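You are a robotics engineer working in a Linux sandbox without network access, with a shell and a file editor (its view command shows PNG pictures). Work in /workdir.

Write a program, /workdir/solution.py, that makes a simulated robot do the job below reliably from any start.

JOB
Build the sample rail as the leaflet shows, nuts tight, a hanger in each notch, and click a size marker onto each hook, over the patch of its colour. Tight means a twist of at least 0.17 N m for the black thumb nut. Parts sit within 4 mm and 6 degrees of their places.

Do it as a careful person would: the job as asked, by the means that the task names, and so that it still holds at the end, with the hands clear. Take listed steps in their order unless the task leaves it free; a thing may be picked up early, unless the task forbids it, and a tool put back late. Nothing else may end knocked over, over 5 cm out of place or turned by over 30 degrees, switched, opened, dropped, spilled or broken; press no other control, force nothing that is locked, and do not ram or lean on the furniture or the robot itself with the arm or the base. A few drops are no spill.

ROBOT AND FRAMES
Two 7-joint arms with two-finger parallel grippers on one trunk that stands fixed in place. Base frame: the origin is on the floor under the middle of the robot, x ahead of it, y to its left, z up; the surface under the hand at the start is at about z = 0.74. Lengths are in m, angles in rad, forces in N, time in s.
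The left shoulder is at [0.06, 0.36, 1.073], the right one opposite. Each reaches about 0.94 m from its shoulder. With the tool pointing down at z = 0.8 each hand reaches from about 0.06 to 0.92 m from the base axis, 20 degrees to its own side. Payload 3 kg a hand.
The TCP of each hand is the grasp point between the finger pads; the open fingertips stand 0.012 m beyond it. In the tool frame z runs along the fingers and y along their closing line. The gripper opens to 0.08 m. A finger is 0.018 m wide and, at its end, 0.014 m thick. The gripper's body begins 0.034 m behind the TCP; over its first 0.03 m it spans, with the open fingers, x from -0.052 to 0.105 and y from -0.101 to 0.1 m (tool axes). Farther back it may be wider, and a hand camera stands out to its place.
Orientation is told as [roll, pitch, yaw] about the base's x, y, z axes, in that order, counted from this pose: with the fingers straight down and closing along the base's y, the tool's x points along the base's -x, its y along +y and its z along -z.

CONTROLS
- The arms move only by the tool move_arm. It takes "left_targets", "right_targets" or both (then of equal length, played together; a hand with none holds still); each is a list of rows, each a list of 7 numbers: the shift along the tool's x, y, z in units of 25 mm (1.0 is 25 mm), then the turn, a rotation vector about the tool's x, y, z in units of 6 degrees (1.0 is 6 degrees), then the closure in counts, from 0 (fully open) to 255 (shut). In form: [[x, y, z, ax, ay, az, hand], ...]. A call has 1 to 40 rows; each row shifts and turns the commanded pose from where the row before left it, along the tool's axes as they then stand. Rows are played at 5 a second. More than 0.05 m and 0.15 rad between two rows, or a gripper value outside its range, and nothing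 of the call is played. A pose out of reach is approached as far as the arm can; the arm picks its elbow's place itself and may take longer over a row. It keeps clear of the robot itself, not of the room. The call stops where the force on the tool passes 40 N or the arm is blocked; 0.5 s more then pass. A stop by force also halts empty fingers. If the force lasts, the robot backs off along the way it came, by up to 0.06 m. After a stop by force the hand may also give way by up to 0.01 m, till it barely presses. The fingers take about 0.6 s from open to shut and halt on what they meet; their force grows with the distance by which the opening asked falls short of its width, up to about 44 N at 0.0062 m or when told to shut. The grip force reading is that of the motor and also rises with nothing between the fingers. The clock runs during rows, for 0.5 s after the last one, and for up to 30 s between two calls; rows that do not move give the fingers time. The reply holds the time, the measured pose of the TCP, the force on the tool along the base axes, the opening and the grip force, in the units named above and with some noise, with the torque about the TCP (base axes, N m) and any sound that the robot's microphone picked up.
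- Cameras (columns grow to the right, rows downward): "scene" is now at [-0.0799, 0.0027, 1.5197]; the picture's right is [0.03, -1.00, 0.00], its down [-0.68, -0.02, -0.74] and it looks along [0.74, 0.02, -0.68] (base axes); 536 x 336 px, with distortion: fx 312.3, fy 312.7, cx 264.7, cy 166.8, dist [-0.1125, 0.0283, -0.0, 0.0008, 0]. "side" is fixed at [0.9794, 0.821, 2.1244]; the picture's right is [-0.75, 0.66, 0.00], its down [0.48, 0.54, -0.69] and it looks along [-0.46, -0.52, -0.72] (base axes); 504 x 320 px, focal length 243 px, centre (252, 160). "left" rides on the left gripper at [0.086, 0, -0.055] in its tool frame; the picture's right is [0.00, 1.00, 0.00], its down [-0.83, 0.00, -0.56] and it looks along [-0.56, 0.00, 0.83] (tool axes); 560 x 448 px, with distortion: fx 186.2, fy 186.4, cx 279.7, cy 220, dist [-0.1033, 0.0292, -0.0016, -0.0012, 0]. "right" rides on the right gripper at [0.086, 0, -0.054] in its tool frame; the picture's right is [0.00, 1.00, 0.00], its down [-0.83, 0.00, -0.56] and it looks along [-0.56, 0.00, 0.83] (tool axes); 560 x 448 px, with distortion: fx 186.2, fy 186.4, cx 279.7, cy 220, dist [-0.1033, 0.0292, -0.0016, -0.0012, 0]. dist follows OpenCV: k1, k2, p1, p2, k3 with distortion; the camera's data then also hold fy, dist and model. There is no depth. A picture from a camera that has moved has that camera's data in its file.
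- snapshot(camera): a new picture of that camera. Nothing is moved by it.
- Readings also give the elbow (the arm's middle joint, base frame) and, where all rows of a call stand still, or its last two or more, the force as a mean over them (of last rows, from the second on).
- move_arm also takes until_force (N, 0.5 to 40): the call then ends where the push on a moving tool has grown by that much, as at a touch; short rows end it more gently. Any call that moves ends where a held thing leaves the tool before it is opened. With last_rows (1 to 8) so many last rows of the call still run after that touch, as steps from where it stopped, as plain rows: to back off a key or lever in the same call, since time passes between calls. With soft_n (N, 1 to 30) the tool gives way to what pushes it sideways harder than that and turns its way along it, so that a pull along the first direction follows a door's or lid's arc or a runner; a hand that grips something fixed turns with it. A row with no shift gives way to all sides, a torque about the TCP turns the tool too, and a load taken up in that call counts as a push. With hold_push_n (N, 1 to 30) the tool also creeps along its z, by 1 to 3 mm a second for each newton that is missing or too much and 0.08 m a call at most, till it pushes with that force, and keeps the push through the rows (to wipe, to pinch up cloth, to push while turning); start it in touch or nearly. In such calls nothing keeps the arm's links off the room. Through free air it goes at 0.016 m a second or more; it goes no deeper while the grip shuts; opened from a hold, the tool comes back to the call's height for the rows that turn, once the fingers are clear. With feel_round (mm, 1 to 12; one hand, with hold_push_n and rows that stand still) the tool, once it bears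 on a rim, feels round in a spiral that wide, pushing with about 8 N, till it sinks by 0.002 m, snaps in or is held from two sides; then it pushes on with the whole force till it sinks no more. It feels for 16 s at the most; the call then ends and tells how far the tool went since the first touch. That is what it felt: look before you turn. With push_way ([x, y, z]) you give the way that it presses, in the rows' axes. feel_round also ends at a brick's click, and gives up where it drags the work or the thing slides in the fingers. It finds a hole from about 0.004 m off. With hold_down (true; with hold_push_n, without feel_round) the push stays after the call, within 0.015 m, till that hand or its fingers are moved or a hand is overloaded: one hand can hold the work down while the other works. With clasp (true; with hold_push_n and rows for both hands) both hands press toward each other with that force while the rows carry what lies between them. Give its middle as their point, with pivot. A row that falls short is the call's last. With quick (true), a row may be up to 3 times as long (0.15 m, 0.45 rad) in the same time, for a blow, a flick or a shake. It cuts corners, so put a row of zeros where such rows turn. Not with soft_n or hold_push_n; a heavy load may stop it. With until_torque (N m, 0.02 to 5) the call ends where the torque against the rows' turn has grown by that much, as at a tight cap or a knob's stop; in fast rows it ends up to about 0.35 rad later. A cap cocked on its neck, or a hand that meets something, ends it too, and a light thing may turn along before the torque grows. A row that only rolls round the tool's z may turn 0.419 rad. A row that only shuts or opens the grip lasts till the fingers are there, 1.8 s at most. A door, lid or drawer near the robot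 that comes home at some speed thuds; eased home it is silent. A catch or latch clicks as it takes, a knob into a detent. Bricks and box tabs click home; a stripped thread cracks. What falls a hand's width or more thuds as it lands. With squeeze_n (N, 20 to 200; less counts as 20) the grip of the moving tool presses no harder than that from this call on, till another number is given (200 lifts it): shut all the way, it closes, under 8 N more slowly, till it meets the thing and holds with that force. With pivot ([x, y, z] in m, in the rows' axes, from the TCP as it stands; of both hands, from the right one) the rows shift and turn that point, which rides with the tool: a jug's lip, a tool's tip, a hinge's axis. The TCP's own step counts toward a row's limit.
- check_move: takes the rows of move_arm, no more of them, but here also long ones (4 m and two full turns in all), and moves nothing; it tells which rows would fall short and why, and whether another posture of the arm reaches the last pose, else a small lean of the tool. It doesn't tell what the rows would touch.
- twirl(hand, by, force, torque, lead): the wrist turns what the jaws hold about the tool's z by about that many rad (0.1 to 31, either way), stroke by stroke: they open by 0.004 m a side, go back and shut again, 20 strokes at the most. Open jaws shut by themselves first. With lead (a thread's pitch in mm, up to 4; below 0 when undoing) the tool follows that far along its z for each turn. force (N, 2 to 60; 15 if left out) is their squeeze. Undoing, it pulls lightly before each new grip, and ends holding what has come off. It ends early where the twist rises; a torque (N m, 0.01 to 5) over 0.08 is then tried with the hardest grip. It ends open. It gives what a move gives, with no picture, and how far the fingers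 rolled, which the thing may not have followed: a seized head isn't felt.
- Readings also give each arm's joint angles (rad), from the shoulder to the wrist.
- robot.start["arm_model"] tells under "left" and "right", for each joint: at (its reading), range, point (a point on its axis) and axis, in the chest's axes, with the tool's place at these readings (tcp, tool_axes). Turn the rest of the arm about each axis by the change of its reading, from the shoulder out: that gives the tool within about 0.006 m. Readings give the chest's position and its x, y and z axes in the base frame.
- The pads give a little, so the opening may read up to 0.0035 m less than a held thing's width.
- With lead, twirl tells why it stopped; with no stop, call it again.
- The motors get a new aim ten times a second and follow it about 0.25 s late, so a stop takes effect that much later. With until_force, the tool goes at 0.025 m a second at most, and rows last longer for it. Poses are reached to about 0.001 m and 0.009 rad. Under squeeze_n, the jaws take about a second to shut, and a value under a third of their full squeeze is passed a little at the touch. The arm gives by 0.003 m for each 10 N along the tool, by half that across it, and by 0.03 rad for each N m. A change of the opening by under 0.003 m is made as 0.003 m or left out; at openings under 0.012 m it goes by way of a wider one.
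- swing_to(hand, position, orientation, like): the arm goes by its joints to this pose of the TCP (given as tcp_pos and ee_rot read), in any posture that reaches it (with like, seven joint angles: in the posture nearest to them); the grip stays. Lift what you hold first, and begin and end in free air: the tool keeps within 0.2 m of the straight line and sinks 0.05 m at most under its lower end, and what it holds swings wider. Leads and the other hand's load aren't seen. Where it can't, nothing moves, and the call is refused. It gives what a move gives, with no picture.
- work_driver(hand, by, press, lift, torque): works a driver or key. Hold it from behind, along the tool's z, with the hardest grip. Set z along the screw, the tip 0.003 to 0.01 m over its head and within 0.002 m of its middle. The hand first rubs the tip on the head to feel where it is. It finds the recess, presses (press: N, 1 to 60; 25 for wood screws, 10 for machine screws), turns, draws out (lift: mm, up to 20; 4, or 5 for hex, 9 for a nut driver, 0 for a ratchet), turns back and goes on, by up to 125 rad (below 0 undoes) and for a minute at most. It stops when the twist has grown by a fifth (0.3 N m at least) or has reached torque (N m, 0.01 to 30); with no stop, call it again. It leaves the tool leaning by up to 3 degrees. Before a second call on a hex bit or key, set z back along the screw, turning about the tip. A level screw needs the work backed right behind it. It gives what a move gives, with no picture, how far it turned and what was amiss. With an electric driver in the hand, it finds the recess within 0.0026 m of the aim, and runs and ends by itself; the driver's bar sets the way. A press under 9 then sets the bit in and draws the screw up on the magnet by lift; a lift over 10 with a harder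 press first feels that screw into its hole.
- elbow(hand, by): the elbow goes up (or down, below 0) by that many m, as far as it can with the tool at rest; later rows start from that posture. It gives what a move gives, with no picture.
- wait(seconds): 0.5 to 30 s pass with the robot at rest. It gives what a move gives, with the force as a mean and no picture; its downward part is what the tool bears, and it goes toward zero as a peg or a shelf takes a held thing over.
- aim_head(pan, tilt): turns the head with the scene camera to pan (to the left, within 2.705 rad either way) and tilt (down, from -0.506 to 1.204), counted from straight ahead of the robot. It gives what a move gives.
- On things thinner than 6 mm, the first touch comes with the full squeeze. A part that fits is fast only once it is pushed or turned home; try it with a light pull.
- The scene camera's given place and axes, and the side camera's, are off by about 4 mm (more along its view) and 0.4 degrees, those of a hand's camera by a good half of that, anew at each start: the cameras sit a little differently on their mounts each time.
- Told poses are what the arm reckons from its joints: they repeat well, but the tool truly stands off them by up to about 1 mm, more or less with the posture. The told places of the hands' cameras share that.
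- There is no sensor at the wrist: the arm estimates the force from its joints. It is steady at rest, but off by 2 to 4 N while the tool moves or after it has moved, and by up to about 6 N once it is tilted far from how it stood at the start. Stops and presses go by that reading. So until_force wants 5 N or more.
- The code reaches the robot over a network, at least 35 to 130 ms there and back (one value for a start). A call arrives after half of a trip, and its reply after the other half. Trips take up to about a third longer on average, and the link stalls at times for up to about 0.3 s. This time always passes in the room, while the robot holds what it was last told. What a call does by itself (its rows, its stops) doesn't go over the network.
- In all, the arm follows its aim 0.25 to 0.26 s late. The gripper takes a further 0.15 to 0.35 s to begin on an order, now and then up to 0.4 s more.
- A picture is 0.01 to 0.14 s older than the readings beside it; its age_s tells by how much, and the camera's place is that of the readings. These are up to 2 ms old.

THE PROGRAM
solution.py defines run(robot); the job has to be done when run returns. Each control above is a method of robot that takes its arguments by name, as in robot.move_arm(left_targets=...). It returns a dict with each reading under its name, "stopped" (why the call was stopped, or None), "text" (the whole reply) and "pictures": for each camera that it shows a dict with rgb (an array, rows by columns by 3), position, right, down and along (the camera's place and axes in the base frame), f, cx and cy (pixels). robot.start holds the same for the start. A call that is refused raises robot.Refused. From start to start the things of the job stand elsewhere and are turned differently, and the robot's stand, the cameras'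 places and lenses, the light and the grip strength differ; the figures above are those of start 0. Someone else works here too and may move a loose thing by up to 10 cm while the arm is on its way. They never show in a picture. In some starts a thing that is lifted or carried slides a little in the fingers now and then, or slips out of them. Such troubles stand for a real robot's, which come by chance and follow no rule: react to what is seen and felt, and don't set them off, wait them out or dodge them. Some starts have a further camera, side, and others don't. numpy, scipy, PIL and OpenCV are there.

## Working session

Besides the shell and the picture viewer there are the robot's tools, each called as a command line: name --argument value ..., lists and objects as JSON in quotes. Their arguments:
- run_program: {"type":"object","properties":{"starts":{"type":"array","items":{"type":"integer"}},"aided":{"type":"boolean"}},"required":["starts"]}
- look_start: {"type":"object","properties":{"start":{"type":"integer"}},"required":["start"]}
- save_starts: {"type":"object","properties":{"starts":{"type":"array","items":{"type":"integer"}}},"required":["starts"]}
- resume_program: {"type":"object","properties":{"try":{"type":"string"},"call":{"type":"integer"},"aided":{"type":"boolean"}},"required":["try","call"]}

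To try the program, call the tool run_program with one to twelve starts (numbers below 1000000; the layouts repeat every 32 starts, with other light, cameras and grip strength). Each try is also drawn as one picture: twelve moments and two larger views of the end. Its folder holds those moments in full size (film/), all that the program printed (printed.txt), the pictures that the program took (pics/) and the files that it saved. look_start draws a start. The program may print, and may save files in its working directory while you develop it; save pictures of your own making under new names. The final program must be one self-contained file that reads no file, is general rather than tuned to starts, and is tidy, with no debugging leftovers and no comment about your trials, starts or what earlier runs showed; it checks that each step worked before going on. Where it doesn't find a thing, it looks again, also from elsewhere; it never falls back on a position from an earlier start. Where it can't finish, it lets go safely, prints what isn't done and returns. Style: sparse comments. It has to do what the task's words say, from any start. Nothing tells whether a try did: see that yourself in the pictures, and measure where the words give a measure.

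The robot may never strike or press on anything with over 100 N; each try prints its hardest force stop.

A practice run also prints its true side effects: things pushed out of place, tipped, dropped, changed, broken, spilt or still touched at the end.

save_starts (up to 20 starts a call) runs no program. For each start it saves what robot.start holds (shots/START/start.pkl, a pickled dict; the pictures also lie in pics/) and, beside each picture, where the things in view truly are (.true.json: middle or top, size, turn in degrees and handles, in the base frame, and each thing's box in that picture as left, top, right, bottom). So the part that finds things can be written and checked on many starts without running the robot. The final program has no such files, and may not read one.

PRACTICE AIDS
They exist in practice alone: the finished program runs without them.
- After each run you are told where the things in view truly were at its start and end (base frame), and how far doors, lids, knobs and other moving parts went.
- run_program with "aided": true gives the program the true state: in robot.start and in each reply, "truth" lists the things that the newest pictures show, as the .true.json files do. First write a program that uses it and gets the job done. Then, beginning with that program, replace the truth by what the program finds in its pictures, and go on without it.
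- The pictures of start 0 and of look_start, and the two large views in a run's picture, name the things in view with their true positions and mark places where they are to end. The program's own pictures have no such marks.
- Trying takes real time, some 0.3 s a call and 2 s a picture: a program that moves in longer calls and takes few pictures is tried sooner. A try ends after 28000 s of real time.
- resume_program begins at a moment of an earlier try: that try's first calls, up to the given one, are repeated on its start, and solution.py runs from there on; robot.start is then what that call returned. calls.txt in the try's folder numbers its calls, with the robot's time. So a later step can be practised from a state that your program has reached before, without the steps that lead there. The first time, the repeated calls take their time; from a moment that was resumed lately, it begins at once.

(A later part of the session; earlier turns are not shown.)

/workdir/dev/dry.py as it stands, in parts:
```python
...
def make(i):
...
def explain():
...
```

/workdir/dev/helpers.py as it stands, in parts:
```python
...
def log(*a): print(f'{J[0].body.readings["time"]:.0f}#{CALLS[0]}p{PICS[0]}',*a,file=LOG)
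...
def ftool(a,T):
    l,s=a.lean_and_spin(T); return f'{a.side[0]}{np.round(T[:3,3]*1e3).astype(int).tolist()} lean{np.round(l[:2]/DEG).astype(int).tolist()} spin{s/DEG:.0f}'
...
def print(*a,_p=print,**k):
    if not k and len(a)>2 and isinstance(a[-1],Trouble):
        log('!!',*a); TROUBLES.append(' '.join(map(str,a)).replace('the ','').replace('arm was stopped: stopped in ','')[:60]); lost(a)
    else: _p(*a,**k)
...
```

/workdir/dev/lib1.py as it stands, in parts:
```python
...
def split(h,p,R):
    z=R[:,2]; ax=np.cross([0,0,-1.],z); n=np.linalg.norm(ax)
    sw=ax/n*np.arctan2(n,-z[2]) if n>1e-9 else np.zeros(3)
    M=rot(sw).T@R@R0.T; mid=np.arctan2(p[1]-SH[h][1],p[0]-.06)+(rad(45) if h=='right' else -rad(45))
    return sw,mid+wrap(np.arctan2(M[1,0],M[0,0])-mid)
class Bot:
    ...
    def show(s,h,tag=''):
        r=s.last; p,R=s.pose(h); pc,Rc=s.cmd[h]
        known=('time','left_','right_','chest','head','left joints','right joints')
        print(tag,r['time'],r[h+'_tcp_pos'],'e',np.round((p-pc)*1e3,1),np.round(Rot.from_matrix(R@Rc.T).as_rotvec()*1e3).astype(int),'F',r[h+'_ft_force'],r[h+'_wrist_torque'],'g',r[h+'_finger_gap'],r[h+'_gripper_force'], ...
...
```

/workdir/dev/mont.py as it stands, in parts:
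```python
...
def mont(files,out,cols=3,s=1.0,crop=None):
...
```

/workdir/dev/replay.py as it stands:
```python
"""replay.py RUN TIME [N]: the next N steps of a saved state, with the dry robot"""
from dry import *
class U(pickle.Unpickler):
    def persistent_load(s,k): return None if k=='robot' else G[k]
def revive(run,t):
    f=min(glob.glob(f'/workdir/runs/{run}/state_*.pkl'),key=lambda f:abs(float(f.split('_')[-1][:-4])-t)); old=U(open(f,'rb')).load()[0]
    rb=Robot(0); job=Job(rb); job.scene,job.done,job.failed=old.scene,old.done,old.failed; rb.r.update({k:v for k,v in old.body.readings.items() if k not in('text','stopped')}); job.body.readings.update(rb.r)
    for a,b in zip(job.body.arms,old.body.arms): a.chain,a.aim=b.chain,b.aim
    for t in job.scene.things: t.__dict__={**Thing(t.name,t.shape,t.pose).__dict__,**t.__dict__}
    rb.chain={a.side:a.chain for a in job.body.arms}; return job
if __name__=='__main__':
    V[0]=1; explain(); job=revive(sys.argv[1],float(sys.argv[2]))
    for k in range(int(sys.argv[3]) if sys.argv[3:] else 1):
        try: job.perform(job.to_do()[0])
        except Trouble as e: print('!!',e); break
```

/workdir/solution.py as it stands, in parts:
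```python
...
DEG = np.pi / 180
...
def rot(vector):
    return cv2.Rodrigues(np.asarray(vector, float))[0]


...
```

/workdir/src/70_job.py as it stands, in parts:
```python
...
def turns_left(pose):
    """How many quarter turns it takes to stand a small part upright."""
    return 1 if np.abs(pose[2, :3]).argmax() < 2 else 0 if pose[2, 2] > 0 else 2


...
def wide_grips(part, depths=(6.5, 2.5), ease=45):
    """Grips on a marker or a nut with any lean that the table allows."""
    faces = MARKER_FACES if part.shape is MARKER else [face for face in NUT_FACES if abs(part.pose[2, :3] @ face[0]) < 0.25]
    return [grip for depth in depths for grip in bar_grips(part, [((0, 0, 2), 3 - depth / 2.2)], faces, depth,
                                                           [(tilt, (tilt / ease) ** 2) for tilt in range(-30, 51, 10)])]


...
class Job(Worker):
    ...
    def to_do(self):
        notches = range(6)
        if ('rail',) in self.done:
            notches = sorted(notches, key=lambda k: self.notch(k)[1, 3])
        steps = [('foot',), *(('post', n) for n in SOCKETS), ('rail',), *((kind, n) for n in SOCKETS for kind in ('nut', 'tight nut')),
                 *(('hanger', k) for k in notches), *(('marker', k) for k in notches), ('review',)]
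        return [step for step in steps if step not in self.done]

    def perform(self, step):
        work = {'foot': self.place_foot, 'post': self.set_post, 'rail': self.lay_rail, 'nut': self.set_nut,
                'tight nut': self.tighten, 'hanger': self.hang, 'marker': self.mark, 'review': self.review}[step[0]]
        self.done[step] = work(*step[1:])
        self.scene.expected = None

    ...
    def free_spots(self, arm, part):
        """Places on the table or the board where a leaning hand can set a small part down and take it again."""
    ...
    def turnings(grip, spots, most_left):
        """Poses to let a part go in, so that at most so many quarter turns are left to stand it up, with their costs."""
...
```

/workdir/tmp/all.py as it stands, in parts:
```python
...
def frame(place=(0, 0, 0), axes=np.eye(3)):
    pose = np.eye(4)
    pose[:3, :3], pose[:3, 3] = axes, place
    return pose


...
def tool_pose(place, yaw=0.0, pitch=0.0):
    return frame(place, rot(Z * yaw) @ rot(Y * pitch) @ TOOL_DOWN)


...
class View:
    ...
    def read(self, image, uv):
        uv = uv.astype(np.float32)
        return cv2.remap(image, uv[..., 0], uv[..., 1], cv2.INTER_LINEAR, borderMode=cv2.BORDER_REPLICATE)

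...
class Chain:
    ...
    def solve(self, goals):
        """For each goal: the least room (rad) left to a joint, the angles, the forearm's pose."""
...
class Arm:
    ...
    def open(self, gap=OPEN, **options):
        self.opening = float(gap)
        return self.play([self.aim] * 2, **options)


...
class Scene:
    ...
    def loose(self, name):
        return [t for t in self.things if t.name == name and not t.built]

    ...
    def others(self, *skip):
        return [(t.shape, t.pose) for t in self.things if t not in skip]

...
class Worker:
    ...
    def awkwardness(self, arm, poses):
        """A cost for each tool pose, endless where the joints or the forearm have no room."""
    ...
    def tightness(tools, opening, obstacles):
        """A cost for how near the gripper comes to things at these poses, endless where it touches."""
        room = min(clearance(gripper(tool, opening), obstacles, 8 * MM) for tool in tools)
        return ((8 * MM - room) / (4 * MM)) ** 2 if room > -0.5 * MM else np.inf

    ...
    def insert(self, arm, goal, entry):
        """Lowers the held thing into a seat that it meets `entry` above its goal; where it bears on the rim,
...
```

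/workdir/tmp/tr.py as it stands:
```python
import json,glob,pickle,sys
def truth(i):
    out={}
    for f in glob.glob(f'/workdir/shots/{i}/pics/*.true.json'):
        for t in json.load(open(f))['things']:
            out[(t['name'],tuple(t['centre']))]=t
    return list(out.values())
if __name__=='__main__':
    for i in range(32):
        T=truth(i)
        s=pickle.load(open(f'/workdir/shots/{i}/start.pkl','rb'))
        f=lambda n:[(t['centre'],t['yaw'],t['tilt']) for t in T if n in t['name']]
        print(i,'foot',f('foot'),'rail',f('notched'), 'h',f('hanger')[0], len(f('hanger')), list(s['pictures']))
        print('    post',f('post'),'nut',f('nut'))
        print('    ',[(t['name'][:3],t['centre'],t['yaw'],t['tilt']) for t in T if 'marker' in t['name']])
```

```bash
cd /workdir; python - <<'EOF'
import glob,re,numpy as np
n=0
for f in sorted(glob.glob('runs/0[123][0-9]_*/log.txt')):
    L=open(f).read().split('\n'); n+=sum(' picked ' in l or 'held out' in l for l in L); tg=0
    for i,l in enumerate(L):
        if ' grasp ' in l: tg=int(l.split('#')[0])
        if ' DROP ' in l and 'forced' not in L[i-1]:
            m=re.search(r'DROP (\w+) from (\[.*?\]) .* at (\[.*?\]) .*truth (.*)',l)
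            if not m: continue
            a,b=np.array(eval(m[2])),np.array(eval(m[3])); r=re.search(r'row (\d+)',L[i-1])
            print(f[5:8],f[14:-8],m[1],'dt',int(L[i-1].split('#')[0])-tg,'row',r and r[1],'xy',round(np.linalg.norm((b-a)[:2])),'z',round((b-a)[2]),end=' | ')
print('\npicks',n)
EOF
awk -F'#' '$1>=2100 && $1<=2230' runs/037_start350/log.txt | grep green | sed 's/survey.*gree/gree/' | cut -c1-200; python - <<'EOF'
import sys; sys.path.insert(0,'/workdir/tmp')
from tr import truth
import numpy as np
for i in range(32):
    print(i,[(t['name'][:3],round(r,3)) for t in truth(i) if ('marker' in t['name'] or 'nut' in t['name']) and (r:=float(np.hypot(t['centre'][0]-.06,t['centre'][1]+.36)))>.835],end=' ')
EOF
```

```text
020 160 post dt 2 row 3 xy 1 z 26 | 020 164 hanger dt 2 row 4 xy 2 z 116 | 020 170 nut dt 3 row 4 xy 1 z 185 | 020 170 nut dt 4 row 13 xy 349 z 194 | 020 170 hanger dt 4 row 4 xy 1 z 165 | 020 173 post dt 2 row 3 xy 0 z 147 | 020 173 post dt 1 row 3 xy 0 z 24 | 020 173 post dt 3 row 3 xy 1 z 146 | 020 180 post dt 4 row 7 xy 14 z 295 | 020 180 nut dt 3 row 6 xy 84 z 157 | 020 180 hanger dt 7 row 24 xy 228 z 235 | 020 182 hanger dt 5 row 16 xy 163 z 86 | 020 190 red dt 5 row 14 xy 337 z 235 | 021 206 nut dt 4 row 11 xy 268 z 171 | 021 210 hanger dt 5 row 19 xy 150 z 235 | 021 215 hanger dt 1 row 3 xy 0 z 25 | 021 215 hanger dt 1 row 3 xy 0 z 24 | 021 215 hanger dt 2 row 3 xy 1 z 24 | 037 328 hanger dt 6 row 22 xy 187 z 205 | 037 328 hanger dt 3 row 5 xy 0 z 197 | 037 330 rail dt 2 row 3 xy 0 z 152 | 037 330 hanger dt 3 row 5 xy 1 z 208 | 037 330 hanger dt 1 row 3 xy 0 z 25 | 037 335 hanger dt 3 row 6 xy 16 z 194 | 037 335 hanger dt 35 row 30 xy 366 z -174 | 037 339 orange dt 2 row 3 xy 1 z 25 | 037 339 yellow dt 4 row 9 xy 4 z 28 | 037 342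 post dt 2 row 3 xy 2 z 107 | 037 342 red dt 2 row 4 xy 14 z 54 | 037 345 post dt 2 row 3 xy 1 z 24 | 037 345 post dt 3 row 3 xy 7 z 138 | 037 345 nut dt 5 row 11 xy 292 z 180 | 037 345 hanger dt 3 row 4 xy 10 z 114 | 037 345 blue dt 5 row 12 xy 261 z 235 | 037 345 blue dt 2 row 1 xy 1 z 25 | 037 350 nut dt 13 row None xy 238 z 193 | 037 350 nut dt 3 row 4 xy 0 z 145 | 
picks 1067
2108#961p222   refine 3 s0.78 c1.0 green [711.7, -360.8, 758.0] y-141.5 t0.0
2121#969p223   DROP green from [711.7, -360.8, 758.0] [-0.0, 0.0, -141.5] at [677.4, 40.8, 992.9] [-0.2, 0.1, -174.9] truth []
2162#991p230   refit 2 s0.61 c0.3 green [923.3, -28.2, 750.0] y-140.0 t180.0
2166#993p231   refit 3 s0.60 c0.4 green [922.4, -28.5, 752.4] y-140.4 t174.8
2166#993p231   handover green [922.4, -28.5, 752.4] [179.7, 5.2, -140.4]
2166#993p231 !! marker 5 - no grip on the green will do
2221#1012p238   refit 2 s0.63 c0.3 green [923.4, -28.1, 750.0] y-139.9 t180.0
2224#1014p239   refit 3 s0.63 c0.4 green [923.5, -28.2, 750.0] y-140.2 t180.0
2224#1014p239   handover green [923.5, -28.2, 750.0] [-180.0, 0.0, -140.2]
2224#1014p239 !! marker 5 - no grip on the green will do
0 [('yel', 0.838)] 1 [] 2 [('bla', 0.851)] 3 [('bla', 0.873)] 4 [] 5 [('bla', 0.85)] 6 [] 7 [] 8 [] 9 [] 10 [] 11 [] 12 [] 13 [] 14 [] 15 [('bla', 0.842)] 16 [] 17 [] 18 [] 19 [('yel', 0.841)] 20 [] 21 [] 22 [] 23 [('bla', 0.837)] 24 [('bla', 0.838)] 25 [('ora', 0.866)] 26 [] 27 [] 28 [('red', 0.836)] 29 [] 30 [] 31 [] 
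```

```bash
cd /workdir/dev; cat > ../tmp/r1.py <<'EOF'
import sys; sys.path.insert(0,'/workdir/dev')
from dry import *
job=make(25); arm=job.body.arms[1]
for lean in(0,20,30,40,50,60,70):
    out=[]
    for spin in(0,90,180,-90):
        R=np.arange(.75,1,.003); P=[frame(arm.chain.shoulder*(1,1,0)+(r,0,.757),rot(Y*-lean*DEG))@tool_pose((0,0,0),spin*DEG) for r in R]
        room,q,_=arm.chain.solve(P); ok=room>.04; out.append((spin,round(float(R[ok].max()),3) if ok.any() else None))
    print(lean,out)
EOF
python ../tmp/r1.py; timeout 400 python dry.py v 25 | grep -A4 'marker 1\|left' | cut -c1-150
```

```text
0 [(0, 0.798), (90, 0.798), (180, 0.798), (-90, 0.798)]
20 [(0, 0.855), (90, 0.855), (180, 0.855), (-90, 0.855)]
30 [(0, 0.873), (90, 0.873), (180, 0.873), (-90, 0.873)]
40 [(0, 0.885), (90, 0.885), (180, 0.885), (-90, 0.885)]
50 [(0, 0.888), (90, 0.888), (180, 0.888), (-90, 0.888)]
60 [(0, 0.879), (90, 0.879), (180, 0.879), (-90, 0.879)]
70 [(0, None), (90, None), (180, None), (-90, None)]
== marker 1
marker 1 - no grip on the orange will do
== marker 1
marker 1 - no grip on the orange will do
== marker 2
  picked red [0. 1. 0.] tilt0 r[836, -355, 788] lean[0, 0] spin-0 -> r[647, -11, 944] lean[0, 0] spin-4 cpu1.0
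  carry top999
== marker 3
--
== marker 1
marker 1 - no grip on the orange will do
25 left [('marker', 1)] n 1 22 foot [0.65 0.01] 86 top 0.82 t861 cpu119 []
```

```bash
cd /workdir/dev; cat > ../tmp/r2.py <<'EOF'
import sys; sys.path.insert(0,'/workdir/dev')
from replay import *
V[0]=1; explain(); job=revive('037_start345',1385); print(job.to_do()[0]); S=job.scene; h=S.loose('orange')[0]; print(show(h.pose),turns_left(h.pose)); arm=job.body.arms[1]
spots=job.free_spots(arm,h); print(np.round(spots,3).tolist())
G=wide_grips(h); aw=job.awkwardness(arm,[g.pose for g in G])
for g,a in zip(G,aw):
    if a<np.inf: print(g.axis,g.depth,round(g.tilt/DEG),round(a,1),g.fits,job.tightness([g.pose],g.opening,S.others(h)),len(job.turnings(g,spots,0)),ftool(arm,g.pose))
try: job.perform(job.to_do()[0])
except Trouble as e: print(e)
EOF
python ../tmp/r2.py; grep -n 'orange' ../runs/037_start345/log.txt | grep -v survey | head -4 | cut -c1-150; sed -n '/def turn_up/,/def mark/p' ../tmp/src_bak_022/70_job.py
```

```text
('marker', 1)
[ 926.7 -371.6  753.9] [105.6  -9.6 115.3] 1
[[0.808, -0.331, 0.748], [0.708, -0.306, 0.748], [0.708, -0.281, 0.748], [0.708, -0.206, 0.748], [0.758, -0.131, 0.74]]
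[-1. -0. -0.] 0.006500000000000001 50 1.6 True 2.261726945705991 0 r[929, -372, 762] lean[28, -42] spin201
[-1. -0. -0.] 0.0025 50 1.6 True 0.5283571163234663 0 r[929, -373, 766] lean[28, -42] spin201
== marker 1
 why orange [ 926.7 -371.6  753.9] [105.6  -9.6 115.3] 72
   {('left', 'pick reach'): 72, ('right', 'pick reach'): 70, ('right', 'goal tight'): 2}
no grip on the orange will do
191:1402#603p155   refit 2 s0.70 c0.8 orange [925, -371, 755] err[-0.8, 0.5, 0.9] y107.6 t117.5 /y108 t117
193:1402#603p155   handover orange [925.2, -371.5, 754.9] [117.9, -9.2, 107.6]
194:1402#603p155 !! marker 1 - no grip on the orange will do
197:1469#622p162   refit 2 s0.69 c0.8 orange [925, -372, 755] err[-0.6, 0.3, 0.8] y107.7 t117.7 /y108 t117
    def turn_up(self, arm, marker, views):
        """Gives a marker a quarter turn toward upright, or else moves it to where the next step can be done."""
        def grips(depths=(6.5, 2.5)):
            return [grip for depth in depths for grip in bar_grips(marker, [((0, 0, 2), 3 - depth / 2.2)], MARKER_FACES, depth,
                                                                   [(t, (t / 45) ** 2) for t in range(-30, 51, 10)])]

        def upward(grip):
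            return self.turnings(grip, spots, left - 1)

        spots, left = self.free_spots(arm, marker), turns_left(marker.pose)
        if any(self.choose(hand, grips(), upward)[1] for hand in self.body.arms):
            return self.set_down(*self.pick(marker, grips(), upward, views))
        lying, places = marker.pose, []
        up = max([*lying[:3, :3].T, *-lying[:3, :3].T], key=lambda axis: axis[2])
        for spot, yaw in itertools.product(spots, range(0, 360, 45)):
            marker.pose = flat(*spot[:2], 0, yaw * DEG) @ resting(MARKER, frame(axes=aligning(up, Z) @ lying[:3, :3]), spot[2] - TABLE)
            cost = self.choose(arm, grips([6.5]), upward)[0] if left else 0
            if cost < np.inf:
                places.append((cost, marker.pose))
            if yaw == 315 and len(places) > 3:
                break
        marker.pose = lying
        return self.set_down(*self.pick(marker, grips(), lambda grip: places, views))

    def mark(self, number):
```

```bash
cd /workdir; awk -F'#' '$1>=1120 && $1<=2070' runs/037_start335/log.txt | grep -v 'swing\|survey\| rail \[\|elbow' | sed -e 's/stopped in row//' -e 's/; the commanded.*\]\ \[\[/ [[/' | cut -c1-165 | head -75
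```

```text
1134#456p119   refine 1 s0.71  hanger [812, 306, 812] err[-0.3, -0.4, -0.1] y-0.4 t0.1 /y-1 t0
1138#459p119   grasp gap6.3 35.2 l[812, 305, 874] lean[0, 0] spin-180
1140#460p119   picked [-0. -1. -0.] [0. 0. 0.] tilt0 -> l[747, -28, 956] lean[2, -30] spin4 cpu0.7
1149#463p120   hold [0.67 0.63] gap2.7 d[0.0, 0.0, 0.0][0.0, 0.0, 0.0] hanger [701, -31, 895] err[4.2, 0.0, 10.3] y-175.9 t0.2 /y-176 t5 | before [4.2, 0.0, 10.3]
1155#468p120    [" 5 (left hand): the force on the tool changed by as much as was asked [[1.1, -0.5, 1.3]]
1158#469p120 !! hanger 0 - the hanger does not go into its notch
1166#472p121   hold [0.67 0.59] gap2.7 d[0.0, 0.0, 0.0][0.0, 0.0, 0.0] hanger [813, 305, 847] err[-3.2, -0.9, 11.1] y-0.2 t0.7 /y0 t5 | before [-3.2, -0.9, 11.1]
1168#474p121    [' 2 (left hand): the force on the tool passed its limit at 52 N (the readings are from after the stop) [[-1.6, -1.3, 2.8]]
1171#476p121    [' 2 (left hand): the force on the tool passed its limit at 48 N (the readings are from after the stop) [[-1.7, 0.7, 3.5]]
1172#477p121    [" 2 (left hand): the force on the tool changed by as much as was asked [[-0.9, -1.1, 0.8]]
1175#480p121    ['heard: thud'] [[1.9, -1.2, -1.1]]
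1230#495p126 == hanger 0 cpu317 [0.1, -0.4]
1248#506p130   refit 2 s0.63  hanger [820, 239, 758] err[1.6, 1.1, 2.0] y-0.3 t104.6 /y-1 t103
1248#506p130   handover hanger [819.3, 189.3, 745.0] [104.6, 0.5, -0.3]
1279#509p131   refine 3 s0.64  hanger [819, 239, 756] err[1.1, 0.9, 0.5] y-0.3 t103.0 /y-1 t103
1284#512p131   grasp gap5.9 35.0 l[749, 297, 782] lean[10, -20] spin-2
1287#514p131    [' 6 (left hand): the held thing left the tool [[1.3, -2.1, 1.3]]
1287#514p131 !! hanger 0 - the left arm was stopped:  6 (left hand): the held thing left the tool; the commanded pose is now the measured one
1289#516p132   DROP hanger from [818.8, 188.7, 744.8] [103.0, 0.4, -0.3] at [804.7, 181.4, 938.6] [96.1, 0.1, 0.2] truth [([721, 259, 760], -3.0, 96)]
1391#546p143 == hanger 0 cpu422 [-0.1, -0.1]
1406#554p147   refit 2 s0.74  hanger [721, 260, 762] err[-0.2, 1.4, 2.5] y-2.7 t92.8 /y-3 t96
1406#554p147   handover hanger [718.9, 209.0, 759.9] [92.9, -10.2, -2.7]
1438#557p148   refine 3 s0.71  hanger [721, 260, 761] err[0.5, 1.2, 0.9] y-2.5 t93.4 /y-3 t96
1442#560p148   grasp gap10.5 34.9 l[639, 291, 758] lean[6, -3] spin-22
1444#561p148 !! hanger 0 - there is no clear way for the left arm
1448#562p148 !! hanger 0 - there is no clear way for the left arm
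1454#564p148    [" 8 (left hand): the force on the tool changed by as much as was asked [[1.5, -2.0, 0.8]]
1507#580p153 == hanger 0 cpu489 [-0.0, -0.0]
1522#588p157   refit 2 s0.74  hanger [720, 260, 762] err[0.3, 1.1, 1.9] y-2.8 t93.2 /y-3 t96
1522#588p157   handover hanger [718.3, 208.7, 759.0] [93.3, -10.0, -2.8]
1564#593p158   refine 3 s0.67  hanger [721, 260, 761] err[0.6, 1.4, 1.1] y-2.6 t93.7 /y-3 t96
1569#596p158   grasp gap10.5 35.0 l[637, 291, 758] lean[6, -3] spin-202
1578#599p159   hold [0.27 0.11] gap10.1 d[0.0, 0.0, 0.0][0.0, 0.0, 0.0] hanger [620, -150, 969] err[-4.4, 53.9, 16.8] y89.7 t0.3 /y88 t1 | before [-4.4, 53.9, 16.8]
1578#599p159   held out l[609, -235, 942] lean[-11, -87] spin-117 [619.6, -150.4, 1020.5] [0.0, -0.1, 89.6] cpu30.5
1584#602p160   refine 1 s0.48  hanger [624, -151, 968] err[0.2, 53.0, 16.4] y89.2 t1.5 /y88 t1
1590#606p160 !! hanger 0 - the hanger is not between the pads
1590#606p160 !! SKIP hanger 0
1604#609p160    ['heard: thud', ' 30 (left hand): the held thing left the tool [[1.4, -1.6, -1.1]]
1604#609p160 !! hanger 1 - the left arm was stopped:  30 (left hand): the held thing left the tool; the commanded pose is now the measured one
1607#611p161   DROP hanger from [622.9, -151.2, 1019.9] [-1.4, -0.2, 89.2] at [714.6, 203.4, 846.3] [93.6, -9.9, -2.1] truth [([761, 231, 756], -7.0, 101)]
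1666#629p166 == hanger 1 cpu560 [0.2, 0.1]
1684#639p170   refit 2 s0.71  hanger [761, 232, 757] err[0.2, 0.6, 1.1] y-6.6 t101.4 /y-7 t101
1684#639p170   handover hanger [753.6, 181.7, 746.9] [101.5, 10.0, -6.6]
1714#642p171   refine 3 s0.69  hanger [762, 232, 757] err[0.6, 0.6, 1.2] y-6.6 t101.1 /y-7 t101
1718#645p171   grasp gap5.7 34.7 l[702, 296, 793] lean[13, 18] spin-7
1723#648p172   hold [0.65 0.45] gap5.7 d[-3.0, 0.2, 5.3][-0.0, -1.1, -0.3] hanger [623, 182, 1061] err[3.0, -0.5, -1.3] y1.1 t45.1 /y1 t46 | before [0.6, 2.2, 2.2]
1723#648p172   held out l[549, 237, 1029] lean[-44, 11] spin-4 [623.0, 145.9, 1096.9] [45.1, -0.7, 1.1] cpu24.8
1732#651p173   refine 1 s0.75  hanger [619, 183, 1062] err[-2.1, 0.5, -0.5] y0.5 t45.7 /y1 t46
1737#654p173   grasp gap6.3 35.3 r[619, 139, 1104] lean[46, 0] spin181
1742#657p173   picked [-0. -1. -0.] [0. 0. 0.] tilt0 -> r[740, 92, 956] lean[2, -30] spin4 cpu25.7
1751#660p174   hold [0.8 0.8] gap6.3 d[0.0, 0.0, 0.0][0.0, 0.0, 0.0] hanger [700, 9, 896] err[0.8, -0.4, 0.6] y-176.5 t0.2 /y-176 t0 | before [0.8, -0.4, 0.6]
1759#667p175   refine 1 s0.81  hanger [665, 7, 872] err[0.1, -0.0, -0.5] y-169.4 t0.5 /y-169 t0
1760#668p175 == hanger 2 cpu589 [0.2, -0.6]
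1788#684p178   refine 1 s0.74  hanger [811, 342, 812] err[-1.6, -0.4, -0.3] y-0.6 t0.1 /y-1 t0
1792#687p178   grasp gap6.3 35.0 l[812, 341, 873] lean[0, 0] spin-181
1793#688p178   picked [-0. -1. -0.] [0. 0. 0.] tilt0 -> l[742, 52, 956] lean[2, -30] spin4 cpu0.7
1804#692p179   hold [0.76 0.75] gap6.3 d[0.0, 0.0, 0.0][0.0, 0.0, 0.0] hanger [698, 49, 896] err[3.7, 0.7, 0.5] y-176.3 t0.1 /y-176 t3 | before [3.7, 0.7, 0.5]
1813#700p180   refine 1 s0.80  hanger [665, 46, 872] err[0.9, -0.5, -1.5] y-176.0 t0.7 /y-176 t2
1814#701p180 == hanger 3 cpu591 [-0.2, -0.3]
1828#709p183   refine 1 s0.78  hanger [812, 378, 812] err[-1.4, 0.7, -0.4] y-0.3 t0.1 /y0 t0
1832#712p183   grasp gap6.3 34.9 l[812, 377, 873] lean[0, 0] spin-180
1833#713p183   picked [-0. -1. -0.] [0. 0. 0.] tilt0 -> l[740, 92, 955] lean[2, -30] spin4 cpu0.8
1843#716p184   hold [0.72 0.67] gap5.9 d[0.0, 0.0, 0.0][0.0, 0.0, 0.0] hanger [695, 89, 895] err[3.1, 0.6, 5.9] y-176.4 t0.2 /y-176 t1 | before [3.1, 0.6, 5.9]
1851#722p185   refine 1 s0.82  hanger [661, 87, 872] err[0.1, 0.1, -1.5] y-176.6 t0.1 /y-177 t1
1852#723p185 == hanger 4 cpu594 [-0.3, -0.3]
1865#731p188   refine 1 s0.78  hanger [812, 414, 811] err[-1.3, 0.6, -0.7] y-0.4 t0.4 /y0 t0
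1869#734p188   grasp gap6.3 35.5 l[811, 413, 873] lean[0, 0] spin-180
1870#735p188   picked [-0. -1. -0.] [0. 0. 0.] tilt0 -> l[738, 131, 956] lean[2, -30] spin3 cpu0.6
1876#736p188    ['heard: thud'] [[1.6, -1.6, -0.2]]
1878#737p188   forced
1878#737p188 !! hanger 4 - the left arm was stopped: forced: left the tool
1880#739p189   DROP hanger from [811.7, 413.3, 862.8] [0.4, 0.0, -0.4] at [750.7, 163.6, 978.1] [-10.4, 24.6, 160.3] truth [([769, 129, 747], 133.0, 87)]
1980#770p200 == hanger 4 cpu664 [0.1, -0.1]
1997#780p204   refit 2 s0.71  hanger [769, 130, 751] err[-0.1, 0.9, 3.6] y133.5 t84.4 /y133 t87
1997#780p204   handover hanger [731.7, 94.7, 755.6] [-84.4, 0.4, 133.5]
```

```bash
cd /workdir; cat > dev/pic.py <<'EOF'
"""pic.py START N... [-s scale]: the program's pictures by number"""
import sys; sys.path.insert(0,'/workdir/dev')
import glob; from mont import mont
a=sys.argv[1:]; s=1
if '-s' in a: s=float(a[-1]); a=a[:-2]
fs=[]
for x in a:
    if ':' in x: r,x=x.split(':'); run=sorted(glob.glob(f'/workdir/runs/*_start{r}'))[-1] if 'start' not in r else '/workdir/runs/'+r; P=[None]+sorted((f for f in glob.glob(run+'/pics/*.png') if not f.split('/')[-1].startswith('000')),key=lambda n:int(n.split('/')[-1].split('_')[0]))
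    fs.append(P[int(x)])
mont(fs,'/workdir/tmp/a.png',min(3,len(fs)),s)
EOF
python dev/pic.py 335:145 160 161 202 203 209
```

```text
(no output)
```

View /workdir/tmp/a.png

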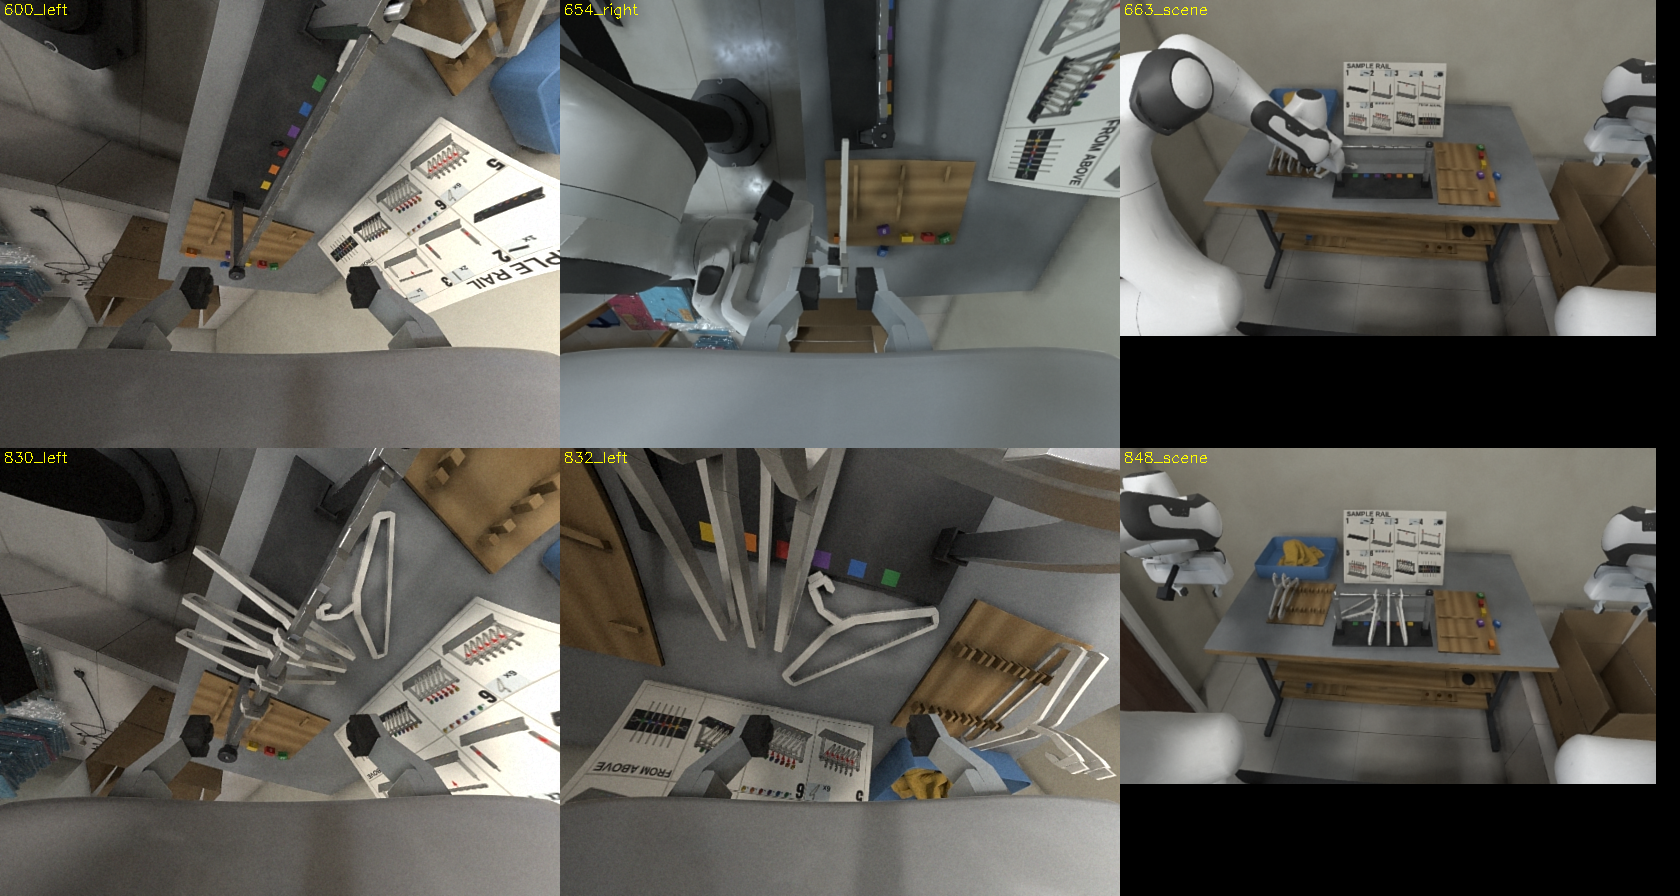

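```bash
cd /workdir && wc -l src/*.py
```

```text
   257 src/10_geometry.py
   155 src/20_views.py
   216 src/25_finding.py
   186 src/30_arms.py
   308 src/40_scene.py
   424 src/50_handling.py
    97 src/60_foot.py
   477 src/70_job.py
  2120 total
```

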